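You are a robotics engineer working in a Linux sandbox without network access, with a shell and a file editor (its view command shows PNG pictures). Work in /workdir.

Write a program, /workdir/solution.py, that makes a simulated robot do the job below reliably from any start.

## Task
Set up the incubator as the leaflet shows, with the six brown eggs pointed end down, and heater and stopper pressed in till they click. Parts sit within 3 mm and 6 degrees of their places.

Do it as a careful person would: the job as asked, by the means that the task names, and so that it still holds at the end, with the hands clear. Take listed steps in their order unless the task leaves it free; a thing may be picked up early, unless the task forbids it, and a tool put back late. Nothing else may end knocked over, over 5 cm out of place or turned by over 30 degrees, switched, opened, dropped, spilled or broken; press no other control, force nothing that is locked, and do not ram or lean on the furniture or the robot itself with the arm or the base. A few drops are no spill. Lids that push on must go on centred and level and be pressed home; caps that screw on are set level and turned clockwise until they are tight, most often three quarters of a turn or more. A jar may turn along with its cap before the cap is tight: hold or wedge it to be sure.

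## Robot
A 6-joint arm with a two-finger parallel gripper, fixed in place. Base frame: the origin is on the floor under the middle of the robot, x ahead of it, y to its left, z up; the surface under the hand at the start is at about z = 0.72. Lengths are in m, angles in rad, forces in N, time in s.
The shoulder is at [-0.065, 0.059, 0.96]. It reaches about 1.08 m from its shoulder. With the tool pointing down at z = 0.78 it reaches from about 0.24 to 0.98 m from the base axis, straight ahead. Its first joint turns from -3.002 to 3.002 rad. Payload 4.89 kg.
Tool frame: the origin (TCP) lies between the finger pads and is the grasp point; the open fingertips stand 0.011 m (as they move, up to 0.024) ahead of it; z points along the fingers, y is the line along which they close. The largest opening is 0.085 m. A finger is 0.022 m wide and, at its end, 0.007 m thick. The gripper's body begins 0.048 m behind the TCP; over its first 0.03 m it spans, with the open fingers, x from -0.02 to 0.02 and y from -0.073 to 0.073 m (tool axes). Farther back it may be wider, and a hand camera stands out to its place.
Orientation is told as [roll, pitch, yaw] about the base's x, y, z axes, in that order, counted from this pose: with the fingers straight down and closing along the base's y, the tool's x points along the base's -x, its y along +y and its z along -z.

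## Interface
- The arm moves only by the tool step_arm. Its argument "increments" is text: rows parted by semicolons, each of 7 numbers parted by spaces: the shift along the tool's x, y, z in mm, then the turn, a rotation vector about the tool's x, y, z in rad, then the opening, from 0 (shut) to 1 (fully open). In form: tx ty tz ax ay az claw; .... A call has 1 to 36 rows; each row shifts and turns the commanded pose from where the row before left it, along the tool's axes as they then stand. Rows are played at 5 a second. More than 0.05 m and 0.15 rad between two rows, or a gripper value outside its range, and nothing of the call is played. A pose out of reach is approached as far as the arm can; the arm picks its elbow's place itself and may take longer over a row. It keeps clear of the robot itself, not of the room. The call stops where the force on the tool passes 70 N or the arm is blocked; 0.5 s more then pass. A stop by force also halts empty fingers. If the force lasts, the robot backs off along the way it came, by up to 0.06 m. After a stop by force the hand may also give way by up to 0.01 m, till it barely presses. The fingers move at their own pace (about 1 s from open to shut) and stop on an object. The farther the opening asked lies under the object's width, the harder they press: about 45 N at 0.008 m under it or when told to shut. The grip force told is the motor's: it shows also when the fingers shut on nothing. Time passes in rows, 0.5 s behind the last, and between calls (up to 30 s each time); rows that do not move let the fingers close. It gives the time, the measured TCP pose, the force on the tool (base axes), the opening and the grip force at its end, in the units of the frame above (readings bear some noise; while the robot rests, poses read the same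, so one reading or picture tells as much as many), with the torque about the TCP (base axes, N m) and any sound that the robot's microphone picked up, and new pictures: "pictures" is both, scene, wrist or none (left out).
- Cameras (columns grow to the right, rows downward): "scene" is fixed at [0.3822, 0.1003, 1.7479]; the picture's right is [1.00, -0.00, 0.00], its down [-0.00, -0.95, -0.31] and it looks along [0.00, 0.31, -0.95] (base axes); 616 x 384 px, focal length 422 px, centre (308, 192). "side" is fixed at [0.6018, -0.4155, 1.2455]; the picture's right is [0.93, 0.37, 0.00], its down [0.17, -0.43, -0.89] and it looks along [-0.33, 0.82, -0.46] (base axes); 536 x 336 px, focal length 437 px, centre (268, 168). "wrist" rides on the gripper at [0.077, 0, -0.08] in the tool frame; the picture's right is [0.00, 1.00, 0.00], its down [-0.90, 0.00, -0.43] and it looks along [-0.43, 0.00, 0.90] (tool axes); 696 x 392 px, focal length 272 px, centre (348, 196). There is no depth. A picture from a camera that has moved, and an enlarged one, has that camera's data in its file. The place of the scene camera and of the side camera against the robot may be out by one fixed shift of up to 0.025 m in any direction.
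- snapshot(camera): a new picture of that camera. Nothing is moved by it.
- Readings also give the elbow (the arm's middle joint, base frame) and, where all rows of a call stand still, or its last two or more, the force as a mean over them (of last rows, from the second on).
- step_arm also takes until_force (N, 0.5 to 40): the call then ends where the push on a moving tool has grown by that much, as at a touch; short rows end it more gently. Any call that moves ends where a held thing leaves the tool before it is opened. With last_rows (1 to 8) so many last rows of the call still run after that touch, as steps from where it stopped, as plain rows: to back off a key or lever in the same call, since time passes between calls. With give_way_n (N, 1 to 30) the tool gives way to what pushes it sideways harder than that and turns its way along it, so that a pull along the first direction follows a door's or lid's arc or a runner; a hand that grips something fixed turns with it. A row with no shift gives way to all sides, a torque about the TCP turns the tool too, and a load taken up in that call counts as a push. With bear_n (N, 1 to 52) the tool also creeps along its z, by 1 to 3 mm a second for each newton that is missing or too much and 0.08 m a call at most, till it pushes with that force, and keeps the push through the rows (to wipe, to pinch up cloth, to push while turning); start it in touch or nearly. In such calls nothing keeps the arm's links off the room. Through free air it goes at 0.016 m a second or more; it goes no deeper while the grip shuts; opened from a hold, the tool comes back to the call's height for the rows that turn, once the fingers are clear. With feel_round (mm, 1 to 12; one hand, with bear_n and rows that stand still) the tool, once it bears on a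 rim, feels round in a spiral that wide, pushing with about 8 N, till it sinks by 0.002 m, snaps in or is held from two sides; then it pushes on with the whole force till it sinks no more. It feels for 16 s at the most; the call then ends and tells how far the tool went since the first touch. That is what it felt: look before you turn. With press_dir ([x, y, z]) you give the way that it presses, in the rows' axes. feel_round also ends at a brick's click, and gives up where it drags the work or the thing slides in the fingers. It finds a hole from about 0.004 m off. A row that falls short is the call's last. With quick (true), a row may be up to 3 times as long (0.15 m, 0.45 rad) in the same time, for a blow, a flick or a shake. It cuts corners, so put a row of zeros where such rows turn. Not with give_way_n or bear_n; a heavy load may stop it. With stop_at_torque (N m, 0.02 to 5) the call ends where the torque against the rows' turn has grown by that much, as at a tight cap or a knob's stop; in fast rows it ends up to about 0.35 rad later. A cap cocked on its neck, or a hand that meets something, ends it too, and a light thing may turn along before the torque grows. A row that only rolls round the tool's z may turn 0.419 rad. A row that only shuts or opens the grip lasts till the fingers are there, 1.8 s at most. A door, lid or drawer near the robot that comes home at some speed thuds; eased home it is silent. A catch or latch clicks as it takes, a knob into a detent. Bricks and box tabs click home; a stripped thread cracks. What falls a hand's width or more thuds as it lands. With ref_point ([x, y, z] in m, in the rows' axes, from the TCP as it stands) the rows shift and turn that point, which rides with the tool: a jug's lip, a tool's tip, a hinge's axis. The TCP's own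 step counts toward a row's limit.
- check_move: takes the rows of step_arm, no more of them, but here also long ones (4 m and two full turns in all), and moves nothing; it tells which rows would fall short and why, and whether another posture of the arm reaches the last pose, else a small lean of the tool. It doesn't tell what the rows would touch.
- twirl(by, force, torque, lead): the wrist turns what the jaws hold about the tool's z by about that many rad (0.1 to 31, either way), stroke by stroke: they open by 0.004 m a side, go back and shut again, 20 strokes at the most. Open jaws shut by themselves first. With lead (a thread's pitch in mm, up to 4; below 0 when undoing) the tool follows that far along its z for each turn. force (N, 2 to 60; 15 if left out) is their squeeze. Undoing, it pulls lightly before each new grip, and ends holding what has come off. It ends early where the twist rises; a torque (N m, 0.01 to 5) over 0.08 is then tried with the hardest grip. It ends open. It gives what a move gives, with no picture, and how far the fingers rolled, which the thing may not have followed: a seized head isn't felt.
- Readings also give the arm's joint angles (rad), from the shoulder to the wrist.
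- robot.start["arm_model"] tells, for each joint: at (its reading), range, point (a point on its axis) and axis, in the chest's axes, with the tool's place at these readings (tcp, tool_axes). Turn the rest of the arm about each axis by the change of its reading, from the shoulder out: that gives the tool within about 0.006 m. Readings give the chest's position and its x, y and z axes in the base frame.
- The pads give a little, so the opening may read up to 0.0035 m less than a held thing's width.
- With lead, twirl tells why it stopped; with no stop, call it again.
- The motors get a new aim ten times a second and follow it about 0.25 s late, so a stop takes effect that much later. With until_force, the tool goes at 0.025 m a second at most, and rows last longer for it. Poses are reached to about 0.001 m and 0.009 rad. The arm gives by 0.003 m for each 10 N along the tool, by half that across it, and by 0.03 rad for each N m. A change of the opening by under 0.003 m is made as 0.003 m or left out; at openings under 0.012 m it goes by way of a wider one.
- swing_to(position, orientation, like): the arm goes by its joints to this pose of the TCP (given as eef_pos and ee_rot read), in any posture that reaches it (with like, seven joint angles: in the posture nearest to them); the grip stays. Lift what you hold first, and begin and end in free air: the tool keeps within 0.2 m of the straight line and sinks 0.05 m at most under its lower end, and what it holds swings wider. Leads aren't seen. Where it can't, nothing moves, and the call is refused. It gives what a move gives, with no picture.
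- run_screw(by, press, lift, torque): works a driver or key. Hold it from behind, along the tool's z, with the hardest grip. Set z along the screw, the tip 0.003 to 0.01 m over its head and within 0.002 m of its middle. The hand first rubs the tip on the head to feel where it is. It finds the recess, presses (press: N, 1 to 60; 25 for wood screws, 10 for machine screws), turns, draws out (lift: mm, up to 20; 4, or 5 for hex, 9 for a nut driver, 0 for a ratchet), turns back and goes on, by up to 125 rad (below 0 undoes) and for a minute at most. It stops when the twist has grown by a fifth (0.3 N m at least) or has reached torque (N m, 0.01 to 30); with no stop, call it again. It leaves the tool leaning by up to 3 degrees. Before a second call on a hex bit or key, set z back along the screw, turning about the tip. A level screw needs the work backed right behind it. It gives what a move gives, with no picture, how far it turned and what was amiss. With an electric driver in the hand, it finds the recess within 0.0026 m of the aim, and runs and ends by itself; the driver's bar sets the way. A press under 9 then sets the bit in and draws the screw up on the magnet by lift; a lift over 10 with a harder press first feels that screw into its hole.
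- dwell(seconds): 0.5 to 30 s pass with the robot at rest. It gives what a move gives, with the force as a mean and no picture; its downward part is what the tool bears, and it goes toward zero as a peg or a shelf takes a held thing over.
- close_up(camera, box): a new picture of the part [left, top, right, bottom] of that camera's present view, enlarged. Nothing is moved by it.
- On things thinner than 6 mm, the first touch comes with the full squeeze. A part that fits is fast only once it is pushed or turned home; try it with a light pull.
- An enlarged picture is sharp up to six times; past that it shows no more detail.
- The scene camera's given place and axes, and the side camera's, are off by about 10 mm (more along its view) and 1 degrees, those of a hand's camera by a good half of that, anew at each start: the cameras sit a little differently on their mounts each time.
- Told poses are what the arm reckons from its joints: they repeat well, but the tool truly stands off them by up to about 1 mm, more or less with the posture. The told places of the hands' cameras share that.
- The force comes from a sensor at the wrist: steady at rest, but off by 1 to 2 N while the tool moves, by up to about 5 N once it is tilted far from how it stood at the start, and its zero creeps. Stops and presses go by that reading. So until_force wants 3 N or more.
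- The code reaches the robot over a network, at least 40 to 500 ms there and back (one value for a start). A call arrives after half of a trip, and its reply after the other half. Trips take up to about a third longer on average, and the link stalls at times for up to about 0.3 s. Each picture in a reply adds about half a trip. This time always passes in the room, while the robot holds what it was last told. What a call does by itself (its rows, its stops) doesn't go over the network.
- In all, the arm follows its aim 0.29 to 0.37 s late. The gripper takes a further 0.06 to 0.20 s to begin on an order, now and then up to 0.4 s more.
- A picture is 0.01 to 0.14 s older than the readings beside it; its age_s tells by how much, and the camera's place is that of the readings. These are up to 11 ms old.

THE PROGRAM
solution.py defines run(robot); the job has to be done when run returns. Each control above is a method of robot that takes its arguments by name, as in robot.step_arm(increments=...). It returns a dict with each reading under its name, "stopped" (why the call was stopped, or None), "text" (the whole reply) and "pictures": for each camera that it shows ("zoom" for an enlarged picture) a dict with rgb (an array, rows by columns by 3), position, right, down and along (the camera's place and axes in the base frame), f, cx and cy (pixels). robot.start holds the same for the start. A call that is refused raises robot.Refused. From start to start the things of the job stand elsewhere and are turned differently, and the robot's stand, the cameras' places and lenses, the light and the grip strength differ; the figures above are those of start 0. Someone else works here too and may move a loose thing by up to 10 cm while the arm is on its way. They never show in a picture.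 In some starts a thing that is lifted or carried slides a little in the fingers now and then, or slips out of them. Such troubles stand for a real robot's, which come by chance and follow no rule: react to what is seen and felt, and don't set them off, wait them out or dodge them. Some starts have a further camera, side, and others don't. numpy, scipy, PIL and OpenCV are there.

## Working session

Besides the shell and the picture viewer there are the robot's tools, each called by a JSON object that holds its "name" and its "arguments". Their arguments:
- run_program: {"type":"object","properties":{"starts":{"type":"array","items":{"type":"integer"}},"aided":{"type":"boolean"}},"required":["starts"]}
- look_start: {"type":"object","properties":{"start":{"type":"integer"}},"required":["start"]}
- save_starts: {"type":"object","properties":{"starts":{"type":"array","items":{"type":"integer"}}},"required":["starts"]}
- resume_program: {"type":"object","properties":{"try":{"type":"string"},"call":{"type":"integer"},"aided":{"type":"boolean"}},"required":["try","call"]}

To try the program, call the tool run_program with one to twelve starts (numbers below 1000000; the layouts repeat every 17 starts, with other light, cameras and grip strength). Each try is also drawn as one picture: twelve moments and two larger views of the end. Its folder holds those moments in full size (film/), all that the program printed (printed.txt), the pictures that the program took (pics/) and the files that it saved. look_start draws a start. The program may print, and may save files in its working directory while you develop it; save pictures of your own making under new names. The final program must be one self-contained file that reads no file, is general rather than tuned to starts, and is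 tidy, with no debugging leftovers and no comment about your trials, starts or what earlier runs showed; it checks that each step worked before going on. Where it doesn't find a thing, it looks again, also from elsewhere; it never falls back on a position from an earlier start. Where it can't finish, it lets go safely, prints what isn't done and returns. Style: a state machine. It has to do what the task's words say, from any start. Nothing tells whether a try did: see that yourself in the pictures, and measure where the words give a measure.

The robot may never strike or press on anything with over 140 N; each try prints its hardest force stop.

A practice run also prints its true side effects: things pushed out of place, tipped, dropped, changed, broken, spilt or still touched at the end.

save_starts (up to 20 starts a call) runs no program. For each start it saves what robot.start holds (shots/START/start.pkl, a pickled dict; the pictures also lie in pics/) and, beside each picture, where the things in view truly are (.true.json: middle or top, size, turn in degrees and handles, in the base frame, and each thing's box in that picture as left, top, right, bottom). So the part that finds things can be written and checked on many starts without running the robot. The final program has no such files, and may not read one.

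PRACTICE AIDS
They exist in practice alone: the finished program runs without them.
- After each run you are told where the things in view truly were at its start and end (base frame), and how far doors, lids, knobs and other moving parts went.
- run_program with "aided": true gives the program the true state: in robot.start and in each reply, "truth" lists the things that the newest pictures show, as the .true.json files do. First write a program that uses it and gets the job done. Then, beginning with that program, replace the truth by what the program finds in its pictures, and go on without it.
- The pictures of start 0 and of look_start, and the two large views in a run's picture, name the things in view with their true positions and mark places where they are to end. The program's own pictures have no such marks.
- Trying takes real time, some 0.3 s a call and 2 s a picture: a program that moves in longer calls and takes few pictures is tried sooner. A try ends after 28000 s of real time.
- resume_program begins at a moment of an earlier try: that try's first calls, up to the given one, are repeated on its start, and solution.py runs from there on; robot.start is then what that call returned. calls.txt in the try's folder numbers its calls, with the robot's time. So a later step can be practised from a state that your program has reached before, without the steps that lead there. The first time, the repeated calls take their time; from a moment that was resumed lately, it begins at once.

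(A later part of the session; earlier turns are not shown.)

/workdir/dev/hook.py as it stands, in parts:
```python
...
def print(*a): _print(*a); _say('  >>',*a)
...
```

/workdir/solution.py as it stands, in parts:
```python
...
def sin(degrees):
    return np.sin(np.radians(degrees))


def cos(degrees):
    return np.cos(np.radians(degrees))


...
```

{"name": "run_program", "arguments": {"starts": [217,218,219,220,221,222,223,224,225,226,227,228], "aided": false}}

```text
start 217: the program ran to its end; ended at 712 s after 541 calls; force stops 0; side effects: none; picture: runs/039_start217/film.png
truly, at the start (base frame, m): incubator base middle [0.556, 0.483, 0.744], turned -45.0 degrees; blue water pot middle [0.416, 0.391, 0.73], turned 41.0 degrees; blue water pot middle [0.459, 0.33, 0.73], turned 40.0 degrees; stem thermometer middle [0.331, 0.44, 0.737], turned -163.0 degrees; brown egg middle [0.507, 0.27, 0.747], turned -17.0 degrees; brown egg middle [0.626, 0.337, 0.755], turned -45.0 degrees; clear dome middle [0.452, 0.695, 0.77], turned -50.0 degrees; brown egg middle [0.672, 0.291, 0.755], turned -45.0 degrees; brown egg middle [0.736, 0.169, 0.747], turned -74.0 degrees; white egg carrier middle [0.779, 0.388, 0.74], turned -50.0 degrees; brown egg middle [0.719, 0.244, 0.755], turned -45.0 degrees; black drive shaft middle [0.426, 0.516, 0.761], turned -45.0 degrees; brown egg middle [0.563, 0.225, 0.747], turned 5.0 degrees; yellow heater middle [0.317, 0.578, 0.742], turned 23.0 degrees; blue filler stopper middle [0.221, 0.564, 0.73], turned -1.0 degrees; wooden egg stand middle [0.649, 0.267, 0.732], turned -45.0 degrees
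truly, at the end (base frame, m): incubator base middle [0.556, 0.483, 0.744], turned -45.0 degrees; blue water pot middle [0.537, 0.531, 0.742], turned -45.0 degrees; blue water pot middle [0.604, 0.463, 0.742], turned -45.0 degrees; stem thermometer middle [0.57, 0.497, 0.857], turned -45.0 degrees; brown egg middle [0.513, 0.481, 0.788], turned 0.0 degrees; brown egg middle [0.586, 0.555, 0.788], turned -75.0 degrees; clear dome middle [0.57, 0.497, 0.807], turned -66.0 degrees; brown egg middle [0.555, 0.439, 0.788], turned -63.0 degrees; brown egg middle [0.629, 0.512, 0.788], turned -25.0 degrees; white egg carrier middle [0.571, 0.497, 0.776], turned -45.0 degrees; brown egg middle [0.613, 0.455, 0.788], turned 31.0 degrees; black drive shaft middle [0.57, 0.497, 0.771], turned -45.0 degrees; brown egg middle [0.528, 0.54, 0.788], turned 46.0 degrees; yellow heater middle [0.57, 0.497, 0.863], turned 35.0 degrees; blue filler stopper middle [0.506, 0.39, 0.771], turned -12.0 degrees; incubator parts board middle [0.346, 0.556, 0.743], turned -45.0 degrees
something has changed near the egg
the incubator is set up

start 218: the program ran to its end; ended at 643 s after 516 calls; force stops 0; side effects: none; picture: runs/039_start218/film.png
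truly, at the start (base frame, m): incubator base middle [0.415, 0.483, 0.744], turned -45.0 degrees; blue water pot middle [0.157, 0.459, 0.73], turned 58.0 degrees; blue water pot middle [0.341, 0.301, 0.73], turned -75.0 degrees; stem thermometer middle [0.089, 0.538, 0.737], turned -144.0 degrees; brown egg middle [0.429, 0.202, 0.747], turned -131.0 degrees; brown egg middle [0.484, 0.337, 0.755], turned -45.0 degrees; clear dome middle [0.321, 0.703, 0.77], turned -48.0 degrees; brown egg middle [0.531, 0.291, 0.755], turned -45.0 degrees; brown egg middle [0.492, 0.151, 0.747], turned -74.0 degrees; white egg carrier middle [0.634, 0.396, 0.74], turned -43.0 degrees; brown egg middle [0.614, 0.202, 0.747], turned 147.0 degrees; black drive shaft middle [0.285, 0.516, 0.761], turned -45.0 degrees; brown egg middle [0.484, 0.244, 0.755], turned -45.0 degrees; yellow heater middle [0.182, 0.583, 0.742], turned 3.0 degrees; blue filler stopper middle [0.26, 0.39, 0.73], turned -95.0 degrees; wooden egg stand middle [0.508, 0.267, 0.732], turned -45.0 degrees
truly, at the end (base frame, m): incubator base middle [0.415, 0.483, 0.744], turned -45.0 degrees; blue water pot middle [0.463, 0.464, 0.742], turned -45.0 degrees; blue water pot middle [0.394, 0.531, 0.742], turned -45.0 degrees; stem thermometer middle [0.429, 0.496, 0.857], turned -45.0 degrees; brown egg middle [0.445, 0.556, 0.788], turned -95.0 degrees; brown egg middle [0.487, 0.513, 0.788], turned 34.0 degrees; clear dome middle [0.428, 0.497, 0.807], turned -59.0 degrees; brown egg middle [0.371, 0.482, 0.788], turned 63.0 degrees; brown egg middle [0.472, 0.455, 0.788], turned -75.0 degrees; white egg carrier middle [0.429, 0.498, 0.776], turned -45.0 degrees; brown egg middle [0.414, 0.439, 0.788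], turned -150.0 degrees; black drive shaft middle [0.429, 0.497, 0.771], turned -45.0 degrees; brown egg middle [0.387, 0.54, 0.788], turned -34.0 degrees; yellow heater middle [0.428, 0.497, 0.863], turned -54.0 degrees; blue filler stopper middle [0.364, 0.39, 0.771], turned -93.0 degrees; incubator parts board middle [0.205, 0.556, 0.743], turned -45.0 degrees
the incubator is set up

start 219: the program ran to its end; ended at 769 s after 553 calls; force stops 0; side effects: none; picture: runs/039_start219/film.png
truly, at the start (base frame, m): incubator base middle [0.415, 0.554, 0.744], turned -45.0 degrees; blue water pot middle [0.217, 0.47, 0.73], turned -122.0 degrees; blue water pot middle [0.308, 0.434, 0.73], turned 37.0 degrees; stem thermometer middle [0.562, 0.649, 0.737], turned 48.0 degrees; brown egg middle [0.368, 0.337, 0.747], turned -22.0 degrees; brown egg middle [0.484, 0.408, 0.755], turned -45.0 degrees; clear dome middle [0.325, 0.783, 0.77], turned -45.0 degrees; brown egg middle [0.531, 0.361, 0.755], turned -45.0 degrees; brown egg middle [0.499, 0.201, 0.747], turned 166.0 degrees; white egg carrier middle [0.648, 0.45, 0.74], turned -40.0 degrees; brown egg middle [0.628, 0.266, 0.747], turned 6.0 degrees; black drive shaft middle [0.285, 0.586, 0.761], turned -45.0 degrees; brown egg middle [0.424, 0.281, 0.747], turned -84.0 degrees; yellow heater middle [0.185, 0.605, 0.742], turned -121.0 degrees; blue filler stopper middle [0.227, 0.653, 0.736], turned 20.0 degrees; incubator parts board middle [0.205, 0.627, 0.743], turned -45.0 degrees
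truly, at the end (base frame, m): incubator base middle [0.415, 0.554, 0.744], turned -45.0 degrees; blue water pot middle [0.395, 0.602, 0.742], turned -45.0 degrees; blue water pot middle [0.464, 0.534, 0.742], turned -45.0 degrees; stem thermometer middle [0.429, 0.568, 0.857], turned -46.0 degrees; brown egg middle [0.387, 0.611, 0.788], turned 25.0 degrees; brown egg middle [0.445, 0.626, 0.788], turned -106.0 degrees; clear dome middle [0.429, 0.568, 0.807], turned -64.0 degrees; brown egg middle [0.414, 0.51, 0.788], turned -60.0 degrees; brown egg middle [0.372, 0.552, 0.788], turned -161.0 degrees; white egg carrier middle [0.43, 0.568, 0.776], turned -45.0 degrees; brown egg middle [0.488, 0.584, 0.788], turned 48.0 degrees; black drive shaft middle [0.429, 0.568, 0.771], turned -45.0 degrees; brown egg middle [0.472, 0.526, 0.788], turned -27.0 degrees; yellow heater middle [0.429, 0.568, 0.863], turned -131.0 degrees; blue filler stopper middle [0.364, 0.46, 0.771], turned -11.0 degrees; incubator parts board middle [0.205, 0.627, 0.743], turned -45.0 degrees
the water pot is not where it was
the incubator is set up

start 220: the program ran to its end; ended at 639 s after 522 calls; force stops 0; side effects: none; picture: runs/039_start220/film.png
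truly, at the start (base frame, m): incubator base middle [0.423, 0.484, 0.744], turned -45.0 degrees; blue water pot middle [0.266, 0.394, 0.73], turned 43.0 degrees; blue water pot middle [0.322, 0.34, 0.73], turned 42.0 degrees; stem thermometer middle [0.19, 0.448, 0.737], turned -174.0 degrees; brown egg middle [0.384, 0.25, 0.747], turned 39.0 degrees; brown egg middle [0.484, 0.337, 0.755], turned -45.0 degrees; clear dome middle [0.335, 0.706, 0.77], turned -50.0 degrees; brown egg middle [0.531, 0.291, 0.755], turned -45.0 degrees; brown egg middle [0.535, 0.103, 0.747], turned 38.0 degrees; white egg carrier middle [0.656, 0.389, 0.74], turned -61.0 degrees; brown egg middle [0.578, 0.244, 0.755], turned -45.0 degrees; black drive shaft middle [0.284, 0.517, 0.761], turned -48.0 degrees; brown egg middle [0.484, 0.244, 0.755], turned -45.0 degrees; yellow heater middle [0.133, 0.539, 0.739], turned 122.0 degrees; blue filler stopper middle [0.112, 0.602, 0.736], turned 11.0 degrees; wooden egg stand middle [0.508, 0.267, 0.732], turned -45.0 degrees
truly, at the end (base frame, m): incubator base middle [0.423, 0.484, 0.744], turned -45.0 degrees; blue water pot middle [0.471, 0.463, 0.742], turned -46.0 degrees; blue water pot middle [0.403, 0.532, 0.742], turned 135.0 degrees; stem thermometer middle [0.438, 0.498, 0.857], turned -45.0 degrees; brown egg middle [0.423, 0.44, 0.788], turned 70.0 degrees; brown egg middle [0.496, 0.515, 0.788], turned 31.0 degrees; clear dome middle [0.438, 0.498, 0.807], turned -64.0 degrees; brown egg middle [0.381, 0.482, 0.788], turned 52.0 degrees; brown egg middle [0.453, 0.556, 0.788], turned 85.0 degrees; white egg carrier middle [0.438, 0.498, 0.776], turned -44.0 degrees; brown egg middle [0.481, 0.457, 0.788], turned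 -43.0 degrees; black drive shaft middle [0.438, 0.498, 0.771], turned -44.0 degrees; brown egg middle [0.396, 0.541, 0.788], turned -15.0 degrees; yellow heater middle [0.438, 0.498, 0.863], turned 92.0 degrees; blue filler stopper middle [0.372, 0.39, 0.771], turned -22.0 degrees; incubator parts board middle [0.207, 0.562, 0.743], turned -48.0 degrees
the incubator is set up

start 221: the program ran to its end; ended at 973 s after 563 calls; force stops 0; side effects: none; picture: runs/039_start221/film.png
truly, at the start (base frame, m): incubator base middle [0.38, 0.448, 0.744], turned -45.0 degrees; blue water pot middle [0.257, 0.331, 0.73], turned 158.0 degrees; blue water pot middle [0.469, 0.581, 0.73], turned -123.0 degrees; stem thermometer middle [0.159, 0.398, 0.737], turned 11.0 degrees; brown egg middle [0.34, 0.208, 0.747], turned 118.0 degrees; brown egg middle [0.449, 0.302, 0.755], turned -45.0 degrees; clear dome middle [0.283, 0.665, 0.77], turned -45.0 degrees; brown egg middle [0.496, 0.255, 0.755], turned -45.0 degrees; brown egg middle [0.519, 0.09, 0.747], turned 28.0 degrees; white egg carrier middle [0.604, 0.358, 0.74], turned -46.0 degrees; brown egg middle [0.542, 0.209, 0.755], turned -45.0 degrees; black drive shaft middle [0.25, 0.48, 0.761], turned -45.0 degrees; brown egg middle [0.449, 0.209, 0.755], turned -45.0 degrees; yellow heater middle [0.1, 0.493, 0.739], turned -11.0 degrees; blue filler stopper middle [0.318, 0.266, 0.73], turned -126.0 degrees; incubator parts board middle [0.17, 0.52, 0.743], turned -45.0 degrees
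truly, at the end (base frame, m): incubator base middle [0.38, 0.448, 0.744], turned -45.0 degrees; blue water pot middle [0.427, 0.428, 0.742], turned 135.0 degrees; blue water pot middle [0.36, 0.495, 0.742], turned -45.0 degrees; stem thermometer middle [0.393, 0.462, 0.857], turned -44.0 degrees; brown egg middle [0.378, 0.404, 0.788], turned 142.0 degrees; brown egg middle [0.452, 0.478, 0.788], turned 45.0 degrees; clear dome middle [0.394, 0.463, 0.807], turned -56.0 degrees; brown egg middle [0.336, 0.447, 0.788], turned 64.0 degrees; brown egg middle [0.409, 0.52, 0.788], turned 82.0 degrees; white egg carrier middle [0.394, 0.463, 0.776], turned -45.0 degrees; brown egg middle [0.436, 0.42, 0.788], turned -32.0 degrees; black drive shaft middle [0.394, 0.462, 0.771], turned -45.0 degrees; brown egg middle [0.351, 0.505, 0.788], turned -42.0 degrees; yellow heater middle [0.394, 0.463, 0.863], turned -35.0 degrees; blue filler stopper middle [0.329, 0.354, 0.771], turned -107.0 degrees; incubator parts board middle [0.17, 0.52, 0.743], turned -45.0 degrees
the thermometer does not seem to sit well
the incubator is set up

start 222: the program ran to its end; ended at 662 s after 525 calls; force stops 0; side effects: none; picture: runs/039_start222/film.png
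truly, at the start (base frame, m): incubator base middle [0.556, 0.412, 0.744], turned -45.0 degrees; blue water pot middle [0.43, 0.293, 0.73], turned -177.0 degrees; blue water pot middle [0.496, 0.234, 0.73], turned -46.0 degrees; stem thermometer middle [0.305, 0.543, 0.743], turned -114.0 degrees; brown egg middle [0.512, 0.172, 0.747], turned -41.0 degrees; brown egg middle [0.626, 0.267, 0.755], turned -45.0 degrees; clear dome middle [0.464, 0.654, 0.77], turned 50.0 degrees; brown egg middle [0.672, 0.22, 0.755], turned -45.0 degrees; brown egg middle [0.652, 0.049, 0.747], turned -51.0 degrees; white egg carrier middle [0.802, 0.324, 0.74], turned -51.0 degrees; brown egg middle [0.747, 0.14, 0.747], turned 1.0 degrees; black drive shaft middle [0.426, 0.445, 0.761], turned -45.0 degrees; brown egg middle [0.572, 0.12, 0.74], turned -42.0 degrees; yellow heater middle [0.234, 0.48, 0.736], turned 115.0 degrees; blue filler stopper middle [0.338, 0.362, 0.73], turned 60.0 degrees; incubator parts board middle [0.346, 0.485, 0.743], turned -45.0 degrees
truly, at the end (base frame, m): incubator base middle [0.556, 0.412, 0.744], turned -45.0 degrees; blue water pot middle [0.604, 0.392, 0.742], turned 135.0 degrees; blue water pot middle [0.537, 0.46, 0.742], turned -45.0 degrees; stem thermometer middle [0.57, 0.426, 0.857], turned -45.0 degrees; brown egg middle [0.514, 0.41, 0.788], turned -13.0 degrees; brown egg middle [0.556, 0.368, 0.788], turned -74.0 degrees; clear dome middle [0.57, 0.426, 0.807], turned 33.0 degrees; brown egg middle [0.587, 0.484, 0.788], turned -54.0 degrees; brown egg middle [0.529, 0.468, 0.788], turned -6.0 degrees; white egg carrier middle [0.571, 0.426, 0.776], turned -45.0 degrees; brown egg middle [0.614, 0.384, 0.788], turned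 114.0 degrees; black drive shaft middle [0.571, 0.426, 0.771], turned -45.0 degrees; brown egg middle [0.629, 0.442, 0.788], turned 121.0 degrees; yellow heater middle [0.57, 0.426, 0.863], turned 86.0 degrees; blue filler stopper middle [0.506, 0.319, 0.771], turned 70.0 degrees; incubator parts board middle [0.346, 0.485, 0.743], turned -45.0 degrees
the incubator is set up

start 223: the program ran to its end; ended at 671 s after 542 calls; force stops 0; side effects: none; picture: runs/039_start223/film.png
truly, at the start (base frame, m): incubator base middle [0.45, 0.377, 0.744], turned -45.0 degrees; blue water pot middle [0.3, 0.291, 0.73], turned 45.0 degrees; blue water pot middle [0.356, 0.243, 0.73], turned 55.0 degrees; stem thermometer middle [0.168, 0.421, 0.737], turned -47.0 degrees; brown egg middle [0.473, 0.185, 0.755], turned -45.0 degrees; brown egg middle [0.52, 0.231, 0.755], turned -45.0 degrees; clear dome middle [0.347, 0.579, 0.77], turned -45.0 degrees; brown egg middle [0.566, 0.185, 0.755], turned -45.0 degrees; brown egg middle [0.584, 0.043, 0.747], turned 109.0 degrees; white egg carrier middle [0.698, 0.252, 0.74], turned -42.0 degrees; brown egg middle [0.613, 0.138, 0.755], turned -45.0 degrees; black drive shaft middle [0.32, 0.409, 0.761], turned -45.0 degrees; brown egg middle [0.451, 0.106, 0.747], turned 148.0 degrees; yellow heater middle [0.162, 0.541, 0.74], turned -146.0 degrees; blue filler stopper middle [0.051, 0.502, 0.73], turned -43.0 degrees; wooden egg stand middle [0.543, 0.161, 0.732], turned -45.0 degrees
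truly, at the end (base frame, m): incubator base middle [0.512, 0.444, 0.744], turned -45.0 degrees; blue water pot middle [0.559, 0.425, 0.742], turned -45.0 degrees; blue water pot middle [0.492, 0.492, 0.742], turned -45.0 degrees; stem thermometer middle [0.527, 0.459, 0.857], turned -45.0 degrees; brown egg middle [0.484, 0.501, 0.788], turned -3.0 degrees; brown egg middle [0.585, 0.474, 0.788], turned 44.0 degrees; clear dome middle [0.527, 0.459, 0.807], turned -58.0 degrees; brown egg middle [0.469, 0.443, 0.788], turned 56.0 degrees; brown egg middle [0.511, 0.401, 0.788], turned -176.0 degrees; white egg carrier middle [0.527, 0.459, 0.776], turned 15.0 degrees; brown egg middle [0.569, 0.416, 0.788], turned -34.0 degrees; black drive shaft middle [0.526, 0.459, 0.771], turned -45.0 degrees; brown egg middle [0.542, 0.516, 0.788], turned 176.0 degrees; yellow heater middle [0.527, 0.459, 0.863], turned 149.0 degrees; blue filler stopper middle [0.462, 0.351, 0.771], turned -79.0 degrees; incubator leaflet middle [0.691, 0.605, 0.853], turned -38.0 degrees
insert: the base is not where it was
the incubator is set up

start 224: the program ran to its end; ended at 689 s after 533 calls; force stops 0; side effects: none; picture: runs/039_start224/film.png
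truly, at the start (base frame, m): incubator base middle [0.438, 0.432, 0.744], turned -45.0 degrees; blue water pot middle [0.247, 0.371, 0.73], turned -124.0 degrees; blue water pot middle [0.375, 0.25, 0.73], turned -47.0 degrees; stem thermometer middle [0.206, 0.553, 0.743], turned -130.0 degrees; brown egg middle [0.482, 0.255, 0.755], turned -45.0 degrees; brown egg middle [0.528, 0.302, 0.755], turned -45.0 degrees; clear dome middle [0.348, 0.666, 0.77], turned -47.0 degrees; brown egg middle [0.575, 0.256, 0.755], turned -45.0 degrees; brown egg middle [0.551, 0.092, 0.747], turned 45.0 degrees; white egg carrier middle [0.68, 0.358, 0.74], turned -33.0 degrees; brown egg middle [0.622, 0.209, 0.755], turned -45.0 degrees; black drive shaft middle [0.32, 0.48, 0.761], turned -45.0 degrees; brown egg middle [0.529, 0.209, 0.755], turned -45.0 degrees; yellow heater middle [0.095, 0.505, 0.736], turned 63.0 degrees; blue filler stopper middle [0.235, 0.455, 0.736], turned -159.0 degrees; incubator parts board middle [0.24, 0.52, 0.743], turned -45.0 degrees
truly, at the end (base frame, m): incubator base middle [0.438, 0.432, 0.744], turned -45.0 degrees; blue water pot middle [0.486, 0.411, 0.742], turned 135.0 degrees; blue water pot middle [0.419, 0.479, 0.742], turned -46.0 degrees; stem thermometer middle [0.453, 0.444, 0.857], turned -46.0 degrees; brown egg middle [0.412, 0.49, 0.788], turned 29.0 degrees; brown egg middle [0.436, 0.388, 0.788], turned -78.0 degrees; clear dome middle [0.453, 0.445, 0.807], turned -75.0 degrees; brown egg middle [0.47, 0.503, 0.788], turned -58.0 degrees; brown egg middle [0.512, 0.46, 0.788], turned 56.0 degrees; white egg carrier middle [0.453, 0.446, 0.776], turned 13.0 degrees; brown egg middle [0.395, 0.432, 0.788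], turned 0.0 degrees; black drive shaft middle [0.453, 0.446, 0.771], turned -46.0 degrees; brown egg middle [0.495, 0.402, 0.788], turned 6.0 degrees; yellow heater middle [0.453, 0.445, 0.863], turned 20.0 degrees; blue filler stopper middle [0.387, 0.339, 0.771], turned -161.0 degrees; incubator parts board middle [0.24, 0.52, 0.743], turned -45.0 degrees
the egg carrier is not where it was
the incubator is set up

start 225: the program ran to its end; ended at 649 s after 535 calls; force stops 0; side effects: none; picture: runs/039_start225/film.png
truly, at the start (base frame, m): incubator base middle [0.521, 0.448, 0.744], turned -45.0 degrees; blue water pot middle [0.348, 0.35, 0.73], turned 47.0 degrees; blue water pot middle [0.432, 0.302, 0.73], turned -50.0 degrees; stem thermometer middle [0.289, 0.503, 0.743], turned -143.0 degrees; brown egg middle [0.501, 0.182, 0.747], turned -70.0 degrees; brown egg middle [0.59, 0.302, 0.755], turned -45.0 degrees; clear dome middle [0.412, 0.655, 0.77], turned -45.0 degrees; brown egg middle [0.637, 0.255, 0.755], turned -45.0 degrees; brown egg middle [0.636, 0.091, 0.747], turned 49.0 degrees; white egg carrier middle [0.739, 0.357, 0.74], turned -45.0 degrees; brown egg middle [0.789, 0.226, 0.747], turned -159.0 degrees; black drive shaft middle [0.391, 0.48, 0.761], turned -45.0 degrees; brown egg middle [0.573, 0.128, 0.747], turned -158.0 degrees; yellow heater middle [0.255, 0.588, 0.742], turned 90.0 degrees; blue filler stopper middle [0.193, 0.511, 0.73], turned 24.0 degrees; oak stave middle [0.053, 0.78, 0.778], turned 45.0 degrees
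truly, at the end (base frame, m): incubator base middle [0.521, 0.448, 0.744], turned -45.0 degrees; blue water pot middle [0.568, 0.428, 0.742], turned -45.0 degrees; blue water pot middle [0.501, 0.496, 0.742], turned -45.0 degrees; stem thermometer middle [0.534, 0.461, 0.857], turned -45.0 degrees; brown egg middle [0.593, 0.477, 0.788], turned -46.0 degrees; brown egg middle [0.551, 0.52, 0.788], turned -78.0 degrees; clear dome middle [0.534, 0.461, 0.807], turned -60.0 degrees; brown egg middle [0.519, 0.404, 0.788], turned -53.0 degrees; brown egg middle [0.578, 0.419, 0.788], turned 174.0 degrees; white egg carrier middle [0.535, 0.462, 0.776], turned -45.0 degrees; brown egg middle [0.477, 0.447, 0.788], turned -142.0 degrees; black drive shaft middle [0.535, 0.461, 0.771], turned -45.0 degrees; brown egg middle [0.493, 0.505, 0.788], turned -85.0 degrees; yellow heater middle [0.534, 0.461, 0.863], turned 52.0 degrees; blue filler stopper middle [0.47, 0.354, 0.771], turned 9.0 degrees; incubator parts board middle [0.311, 0.52, 0.743], turned -45.0 degrees
the incubator is set up

start 226: the program ran to its end; ended at 751 s after 551 calls; force stops 0; side effects: none; picture: runs/039_start226/film.png
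truly, at the start (base frame, m): incubator base middle [0.556, 0.483, 0.744], turned -45.0 degrees; blue water pot middle [0.418, 0.378, 0.73], turned 43.0 degrees; blue water pot middle [0.482, 0.289, 0.73], turned 123.0 degrees; stem thermometer middle [0.352, 0.604, 0.743], turned -37.0 degrees; brown egg middle [0.533, 0.248, 0.747], turned -31.0 degrees; brown egg middle [0.626, 0.337, 0.755], turned -45.0 degrees; clear dome middle [0.459, 0.725, 0.77], turned -38.0 degrees; brown egg middle [0.672, 0.291, 0.755], turned -45.0 degrees; brown egg middle [0.69, 0.126, 0.747], turned 11.0 degrees; white egg carrier middle [0.82, 0.391, 0.74], turned -43.0 degrees; brown egg middle [0.783, 0.235, 0.747], turned -125.0 degrees; black drive shaft middle [0.426, 0.516, 0.761], turned -45.0 degrees; brown egg middle [0.626, 0.244, 0.755], turned -45.0 degrees; yellow heater middle [0.292, 0.511, 0.739], turned 119.0 degrees; blue filler stopper middle [0.208, 0.576, 0.73], turned 98.0 degrees; incubator parts board middle [0.346, 0.556, 0.743], turned -45.0 degrees
truly, at the end (base frame, m): incubator base middle [0.556, 0.483, 0.744], turned -45.0 degrees; blue water pot middle [0.536, 0.531, 0.742], turned -45.0 degrees; blue water pot middle [0.605, 0.463, 0.742], turned 135.0 degrees; stem thermometer middle [0.57, 0.499, 0.857], turned -45.0 degrees; brown egg middle [0.528, 0.54, 0.788], turned 37.0 degrees; brown egg middle [0.587, 0.555, 0.788], turned -87.0 degrees; clear dome middle [0.571, 0.498, 0.807], turned -54.0 degrees; brown egg middle [0.555, 0.439, 0.788], turned -63.0 degrees; brown egg middle [0.628, 0.512, 0.788], turned 69.0 degrees; white egg carrier middle [0.571, 0.497, 0.776], turned -45.0 degrees; brown egg middle [0.513, 0.482, 0.788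], turned -99.0 degrees; black drive shaft middle [0.57, 0.497, 0.771], turned -45.0 degrees; brown egg middle [0.612, 0.454, 0.788], turned 24.0 degrees; yellow heater middle [0.571, 0.498, 0.863], turned 112.0 degrees; blue filler stopper middle [0.506, 0.39, 0.771], turned 80.0 degrees; incubator parts board middle [0.346, 0.556, 0.743], turned -45.0 degrees
the incubator is set up

start 227: the program ran to its end; ended at 874 s after 542 calls; force stops 0; side effects: none; picture: runs/039_start227/film.png
truly, at the start (base frame, m): incubator base middle [0.634, 0.481, 0.744], turned -45.0 degrees; blue water pot middle [0.489, 0.405, 0.73], turned -135.0 degrees; blue water pot middle [0.533, 0.332, 0.73], turned -61.0 degrees; stem thermometer middle [0.301, 0.563, 0.737], turned -119.0 degrees; brown egg middle [0.584, 0.273, 0.747], turned -110.0 degrees; brown egg middle [0.697, 0.337, 0.755], turned -45.0 degrees; clear dome middle [0.501, 0.713, 0.77], turned -44.0 degrees; brown egg middle [0.743, 0.291, 0.755], turned -45.0 degrees; brown egg middle [0.719, 0.109, 0.747], turned 118.0 degrees; white egg carrier middle [0.865, 0.427, 0.74], turned -46.0 degrees; brown egg middle [0.877, 0.232, 0.747], turned -48.0 degrees; black drive shaft middle [0.497, 0.515, 0.761], turned -45.0 degrees; brown egg middle [0.697, 0.244, 0.755], turned -45.0 degrees; yellow heater middle [0.371, 0.503, 0.739], turned 92.0 degrees; blue filler stopper middle [0.257, 0.619, 0.73], turned -121.0 degrees; incubator parts board middle [0.417, 0.556, 0.743], turned -45.0 degrees
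truly, at the end (base frame, m): incubator base middle [0.634, 0.481, 0.744], turned -45.0 degrees; blue water pot middle [0.614, 0.528, 0.742], turned 135.0 degrees; blue water pot middle [0.682, 0.461, 0.742], turned -45.0 degrees; stem thermometer middle [0.649, 0.495, 0.857], turned -44.0 degrees; brown egg middle [0.691, 0.452, 0.788], turned -82.0 degrees; brown egg middle [0.664, 0.552, 0.788], turned -92.0 degrees; clear dome middle [0.649, 0.495, 0.807], turned -65.0 degrees; brown egg middle [0.633, 0.436, 0.788], turned -68.0 degrees; brown egg middle [0.706, 0.51, 0.788], turned 149.0 degrees; white egg carrier middle [0.649, 0.494, 0.776], turned -45.0 degrees; brown egg middle [0.591, 0.478, 0.788], turned -21.0 degrees; black drive shaft middle [0.648, 0.494, 0.771], turned -45.0 degrees; brown egg middle [0.606, 0.536, 0.788], turned -17.0 degrees; yellow heater middle [0.649, 0.495, 0.863], turned 87.0 degrees; blue filler stopper middle [0.584, 0.387, 0.771], turned -127.0 degrees; incubator parts board middle [0.417, 0.556, 0.743], turned -45.0 degrees
the water pot is not where it was
the incubator is set up

start 228: the program ran to its end; ended at 868 s after 535 calls; force stops 0; side effects: none; picture: runs/039_start228/film.png
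truly, at the start (base frame, m): incubator base middle [0.415, 0.483, 0.744], turned -45.0 degrees; blue water pot middle [0.268, 0.376, 0.73], turned 42.0 degrees; blue water pot middle [0.336, 0.34, 0.73], turned 48.0 degrees; stem thermometer middle [0.108, 0.499, 0.737], turned 123.0 degrees; brown egg middle [0.438, 0.291, 0.755], turned -45.0 degrees; brown egg middle [0.484, 0.337, 0.755], turned -45.0 degrees; clear dome middle [0.32, 0.722, 0.77], turned -53.0 degrees; brown egg middle [0.531, 0.291, 0.755], turned -45.0 degrees; brown egg middle [0.46, 0.169, 0.747], turned -159.0 degrees; white egg carrier middle [0.655, 0.382, 0.74], turned -25.0 degrees; brown egg middle [0.615, 0.183, 0.747], turned 33.0 degrees; black drive shaft middle [0.29, 0.53, 0.761], turned -46.0 degrees; brown egg middle [0.484, 0.244, 0.755], turned -45.0 degrees; yellow heater middle [0.2, 0.617, 0.742], turned -160.0 degrees; blue filler stopper middle [0.142, 0.546, 0.731], turned -109.0 degrees; wooden egg stand middle [0.508, 0.267, 0.732], turned -45.0 degrees
truly, at the end (base frame, m): incubator base middle [0.415, 0.483, 0.744], turned -45.0 degrees; blue water pot middle [0.464, 0.463, 0.742], turned -45.0 degrees; blue water pot middle [0.395, 0.531, 0.742], turned 135.0 degrees; stem thermometer middle [0.43, 0.498, 0.857], turned -45.0 degrees; brown egg middle [0.387, 0.539, 0.788], turned -15.0 degrees; brown egg middle [0.487, 0.514, 0.788], turned 31.0 degrees; clear dome middle [0.43, 0.498, 0.807], turned -68.0 degrees; brown egg middle [0.372, 0.481, 0.788], turned 58.0 degrees; brown egg middle [0.415, 0.439, 0.788], turned -120.0 degrees; white egg carrier middle [0.43, 0.498, 0.776], turned 16.0 degrees; brown egg middle [0.444, 0.556, 0.788], turned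 94.0 degrees; black drive shaft middle [0.429, 0.498, 0.771], turned -45.0 degrees; brown egg middle [0.473, 0.456, 0.788], turned -37.0 degrees; yellow heater middle [0.43, 0.498, 0.863], turned 178.0 degrees; blue filler stopper middle [0.364, 0.39, 0.771], turned 111.0 degrees; incubator parts board middle [0.211, 0.572, 0.743], turned -46.0 degrees
something has changed near the stopper
the incubator is set up
```

```bash
cd /workdir && ls runs/039_start221 runs/039_start221/film | head -40; for s in 217 218 219 220 221 222 223 224 225 226 227 228; do echo "== $s: $(grep -c -i click runs/039_start$s/calls.txt) click lines; thud $(grep -c -i thud runs/039_start$s/calls.txt)"; done; tail -5 runs/039_start221/calls.txt | cut -c1-250; grep -i -E "click|thud" runs/039_start221/calls.txt | cut -c1-300
```

```text
runs/039_start221:
calls.txt
film
film.png
pics
printed.txt
solution.py

runs/039_start221/film:
00_0s.png
01_31s.png
02_77s.png
03_112s.png
04_169s.png
05_236s.png
06_328s.png
07_459s.png
08_635s.png
09_749s.png
10_877s.png
11_973s.png
== 217: 0 click lines; thud 0
== 218: 0 click lines; thud 0
== 219: 0 click lines; thud 0
== 220: 0 click lines; thud 0
== 221: 0 click lines; thud 0
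== 222: 0 click lines; thud 0
== 223: 0 click lines; thud 0
== 224: 0 click lines; thud 0
== 225: 0 click lines; thud 0
== 226: 0 click lines; thud 0
== 227: 0 click lines; thud 0
== 228: 0 click lines; thud 0
559 966.5 s close_up
560 967.2 s close_up
561 968.0 s close_up
562 969.6 s check_move
563 972.7 s step_arm
```

View /workdir/runs/039_start221/film.png

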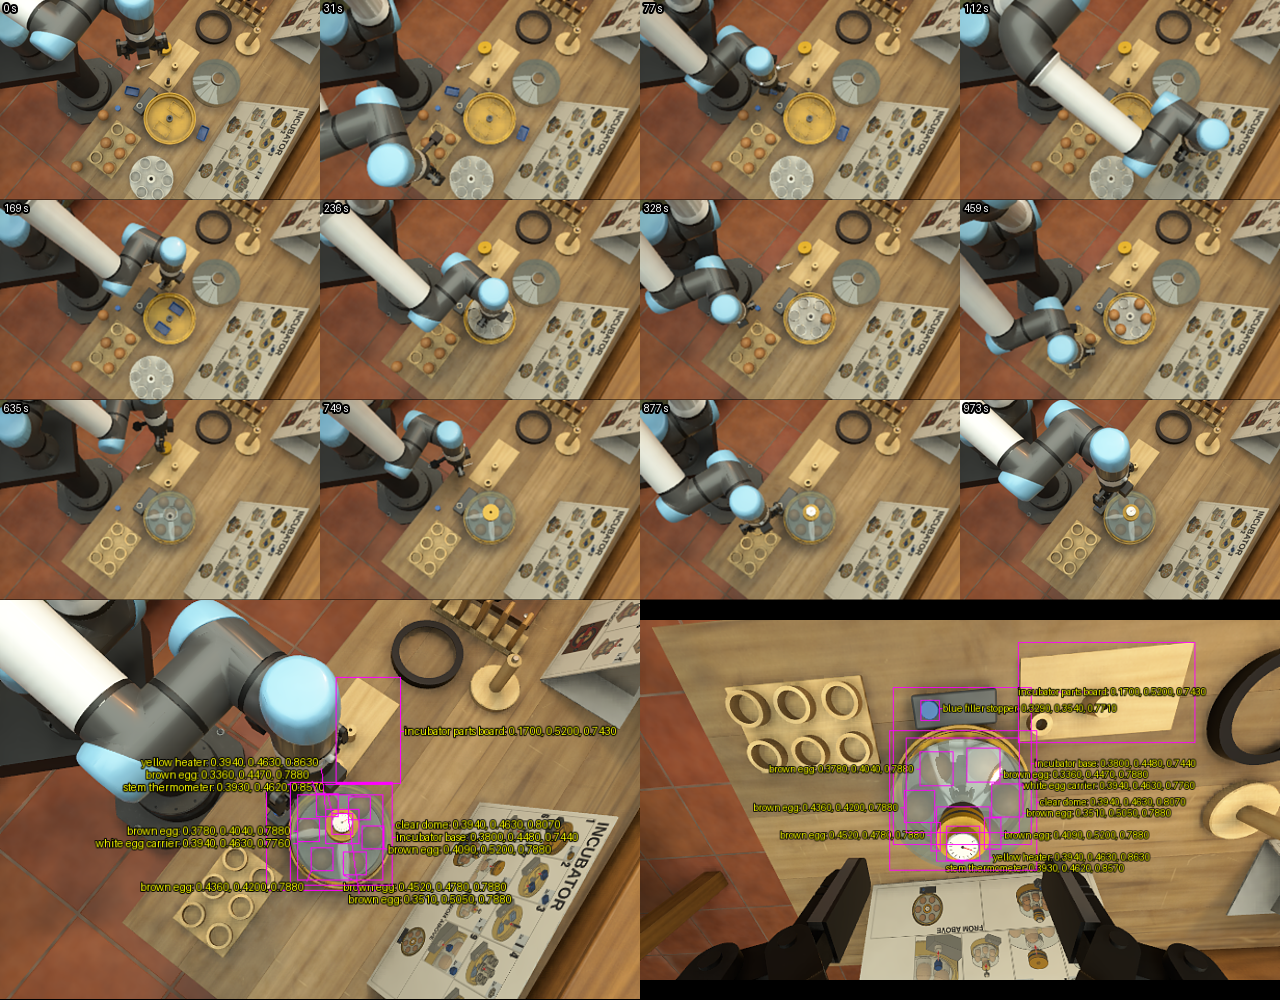

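View /workdir/runs/039_start223/film.png

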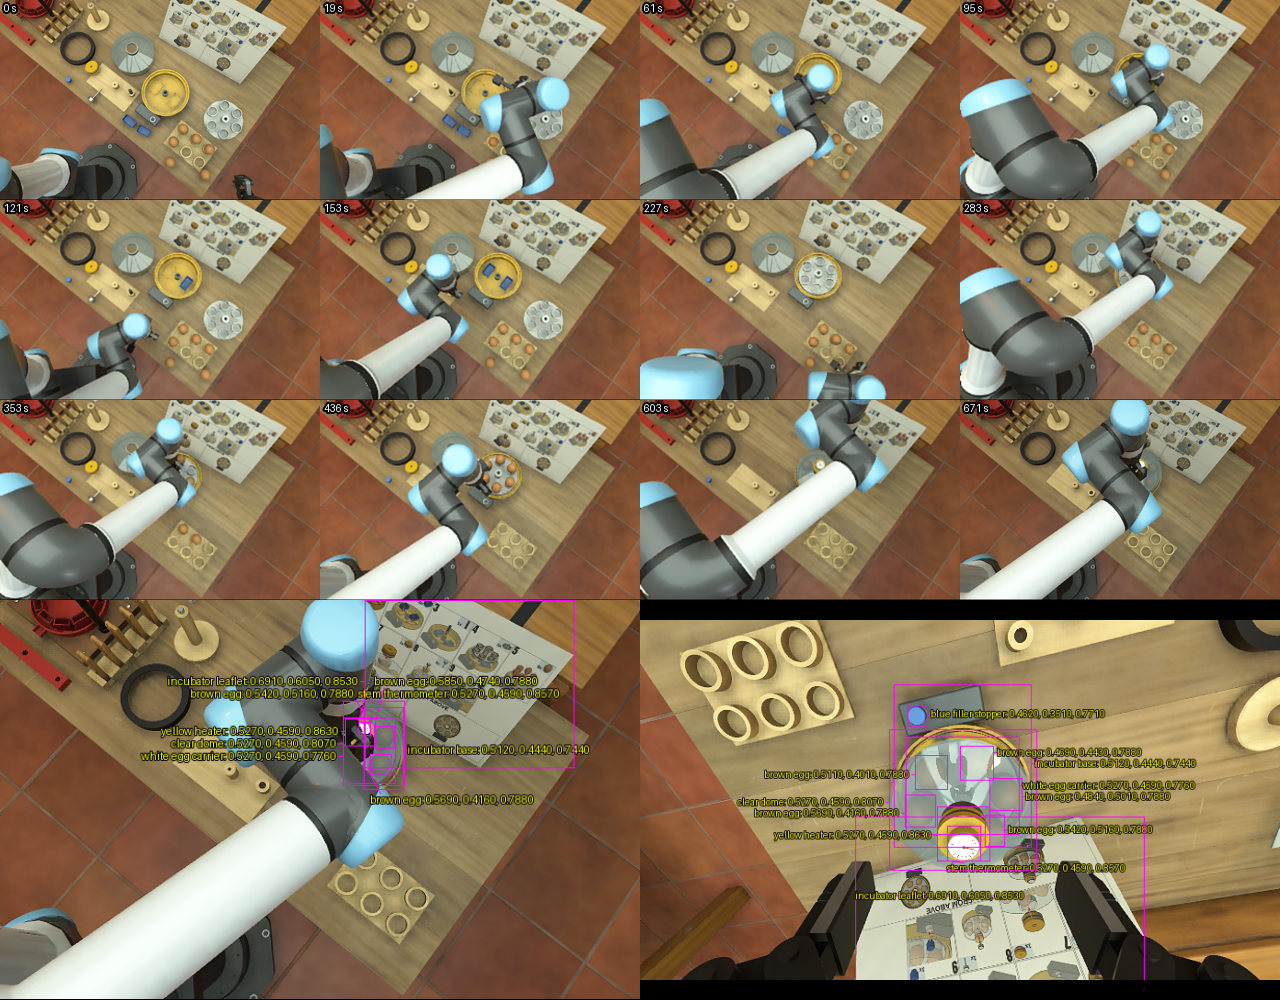

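```bash
cd /workdir && cat > /tmp/meas.py <<'E'
import numpy as np
# base, pots, eggs, centred parts (thermo, dome, carrier, shaft, heater), stopper: true end positions in mm
R={
217:((556,483),[(537,531),(604,463)],[(513,481),(586,555),(555,439),(629,512),(613,455),(528,540)],[(570,497),(570,497),(571,497),(570,497),(570,497)],(506,390)),
218:((415,483),[(463,464),(394,531)],[(445,556),(487,513),(371,482),(472,455),(414,439),(387,540)],[(429,496),(428,497),(429,498),(429,497),(428,497)],(364,390)),
219:((415,554),[(395,602),(464,534)],[(387,611),(445,626),(414,510),(372,552),(488,584),(472,526)],[(429,568),(429,568),(430,568),(429,568),(429,568)],(364,460)),
220:((423,484),[(471,463),(403,532)],[(423,440),(496,515),(381,482),(453,556),(481,457),(396,541)],[(438,498)]*5,(372,390)),
221:((380,448),[(427,428),(360,495)],[(378,404),(452,478),(336,447),(409,520),(436,420),(351,505)],[(393,462),(394,463),(394,463),(394,462),(394,463)],(329,354)),
222:((556,412),[(604,392),(537,460)],[(514,410),(556,368),(587,484),(529,468),(614,384),(629,442)],[(570,426),(570,426),(571,426),(571,426),(570,426)],(506,319)),
223:((512,444),[(559,425),(492,492)],[(484,501),(585,474),(469,443),(511,401),(569,416),(542,516)],[(527,459),(527,459),(527,459),(526,459),(527,459)],(462,351)),
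224:((438,432),[(486,411),(419,479)],[(412,490),(436,388),(470,503),(512,460),(395,432),(495,402)],[(453,444),(453,445),(453,446),(453,446),(453,445)],(387,339)),
225:((521,448),[(568,428),(501,496)],[(593,477),(551,520),(519,404),(578,419),(477,447),(493,505)],[(534,461),(534,461),(535,462),(535,461),(534,461)],(470,354)),
226:((556,483),[(536,531),(605,463)],[(528,540),(587,555),(555,439),(628,512),(513,482),(612,454)],[(570,499),(571,498),(571,497),(570,497),(571,498)],(506,390)),
227:((634,481),[(614,528),(682,461)],[(691,452),(664,552),(633,436),(706,510),(591,478),(606,536)],[(649,495),(649,495),(649,494),(648,494),(649,495)],(584,387)),
228:((415,483),[(464,463),(395,531)],[(387,539),(487,514),(372,481),(415,439),(444,556),(473,456)],[(430,498),(430,498),(430,498),(429,498),(430,498)],(364,390))}
c=s=np.sqrt(.5); M=np.array([[c,s],[-s,c]])
for k,(b,p,e,m,st) in R.items():
    o=np.array(b)+M@(0,20)
    near=lambda P,S:max(min(np.linalg.norm(np.array(q)-o-M@t) for t in S) for q in P)
    cups=[60*np.array([np.cos(a),np.sin(a)]) for a in np.radians(range(0,360,60))]
    print(k,'pots %.1f eggs %.1f centred %.1f stopper %.1f'%(near(p,[(-48,0),(48,0)]),near(e,cups),near(m,[(0,0)]),near([st],[(30,-122)])))
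E
python3 /tmp/meas.py; grep -n -i "click" solution.py; cmp solution.py runs/039_start228/solution.py && echo same
```

```text
217 pots 0.8 eggs 1.1 centred 0.9 stopper 1.0
218 pots 1.2 eggs 1.0 centred 1.2 stopper 0.3
219 pots 0.9 eggs 1.0 centred 0.9 stopper 0.7
220 pots 1.2 eggs 1.9 centred 0.9 stopper 0.7
221 pots 1.1 eggs 0.8 centred 1.2 stopper 0.7
222 pots 0.8 eggs 1.9 centred 0.9 stopper 1.0
223 pots 1.3 eggs 1.0 centred 1.2 stopper 1.0
224 pots 1.3 eggs 2.7 centred 2.3 stopper 0.3
225 pots 1.1 eggs 0.8 centred 1.6 stopper 0.7
226 pots 0.9 eggs 1.3 centred 1.9 stopper 1.0
227 pots 1.1 eggs 1.8 centred 1.4 stopper 1.1
228 pots 0.9 eggs 1.9 centred 1.2 stopper 0.3
237:    clicked: bool = False
398:    clicks: bool = False
407:         Step(HEATER, DOME, [shift(z=90.3)], depth=10, short=1, clicks=True),
409:         Step(STOPPER, BASE, [shift(*FILLER_NECK, 40)], depth=8, short=3, clicks=True,
535:        self.sounds += re.findall("snap|click|pop", str(reply.get("heard", "")))
537:    def heard_click(self):
539:        return self.sounds[-1:] in (["snap"], ["click"])
1088:        if step.clicks and not thing.clicked:
1800:        self.stock_is_fresh = thing.clicked = False
1935:        thing.clicked = thing.clicked or self.hand.heard_click()
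1936:        if step.clicks and not thing.clicked:
1945:        """Press the part down with the shut fingertips, harder and harder, till it clicks."""
1956:            if hand.heard_click():
1959:            # It takes the hardest press and sits flush: its click has gone unheard.
1960:            thing.clicked = earlier > 0 and self.bench.misfit(thing)[0][2] < 0.7
same
```

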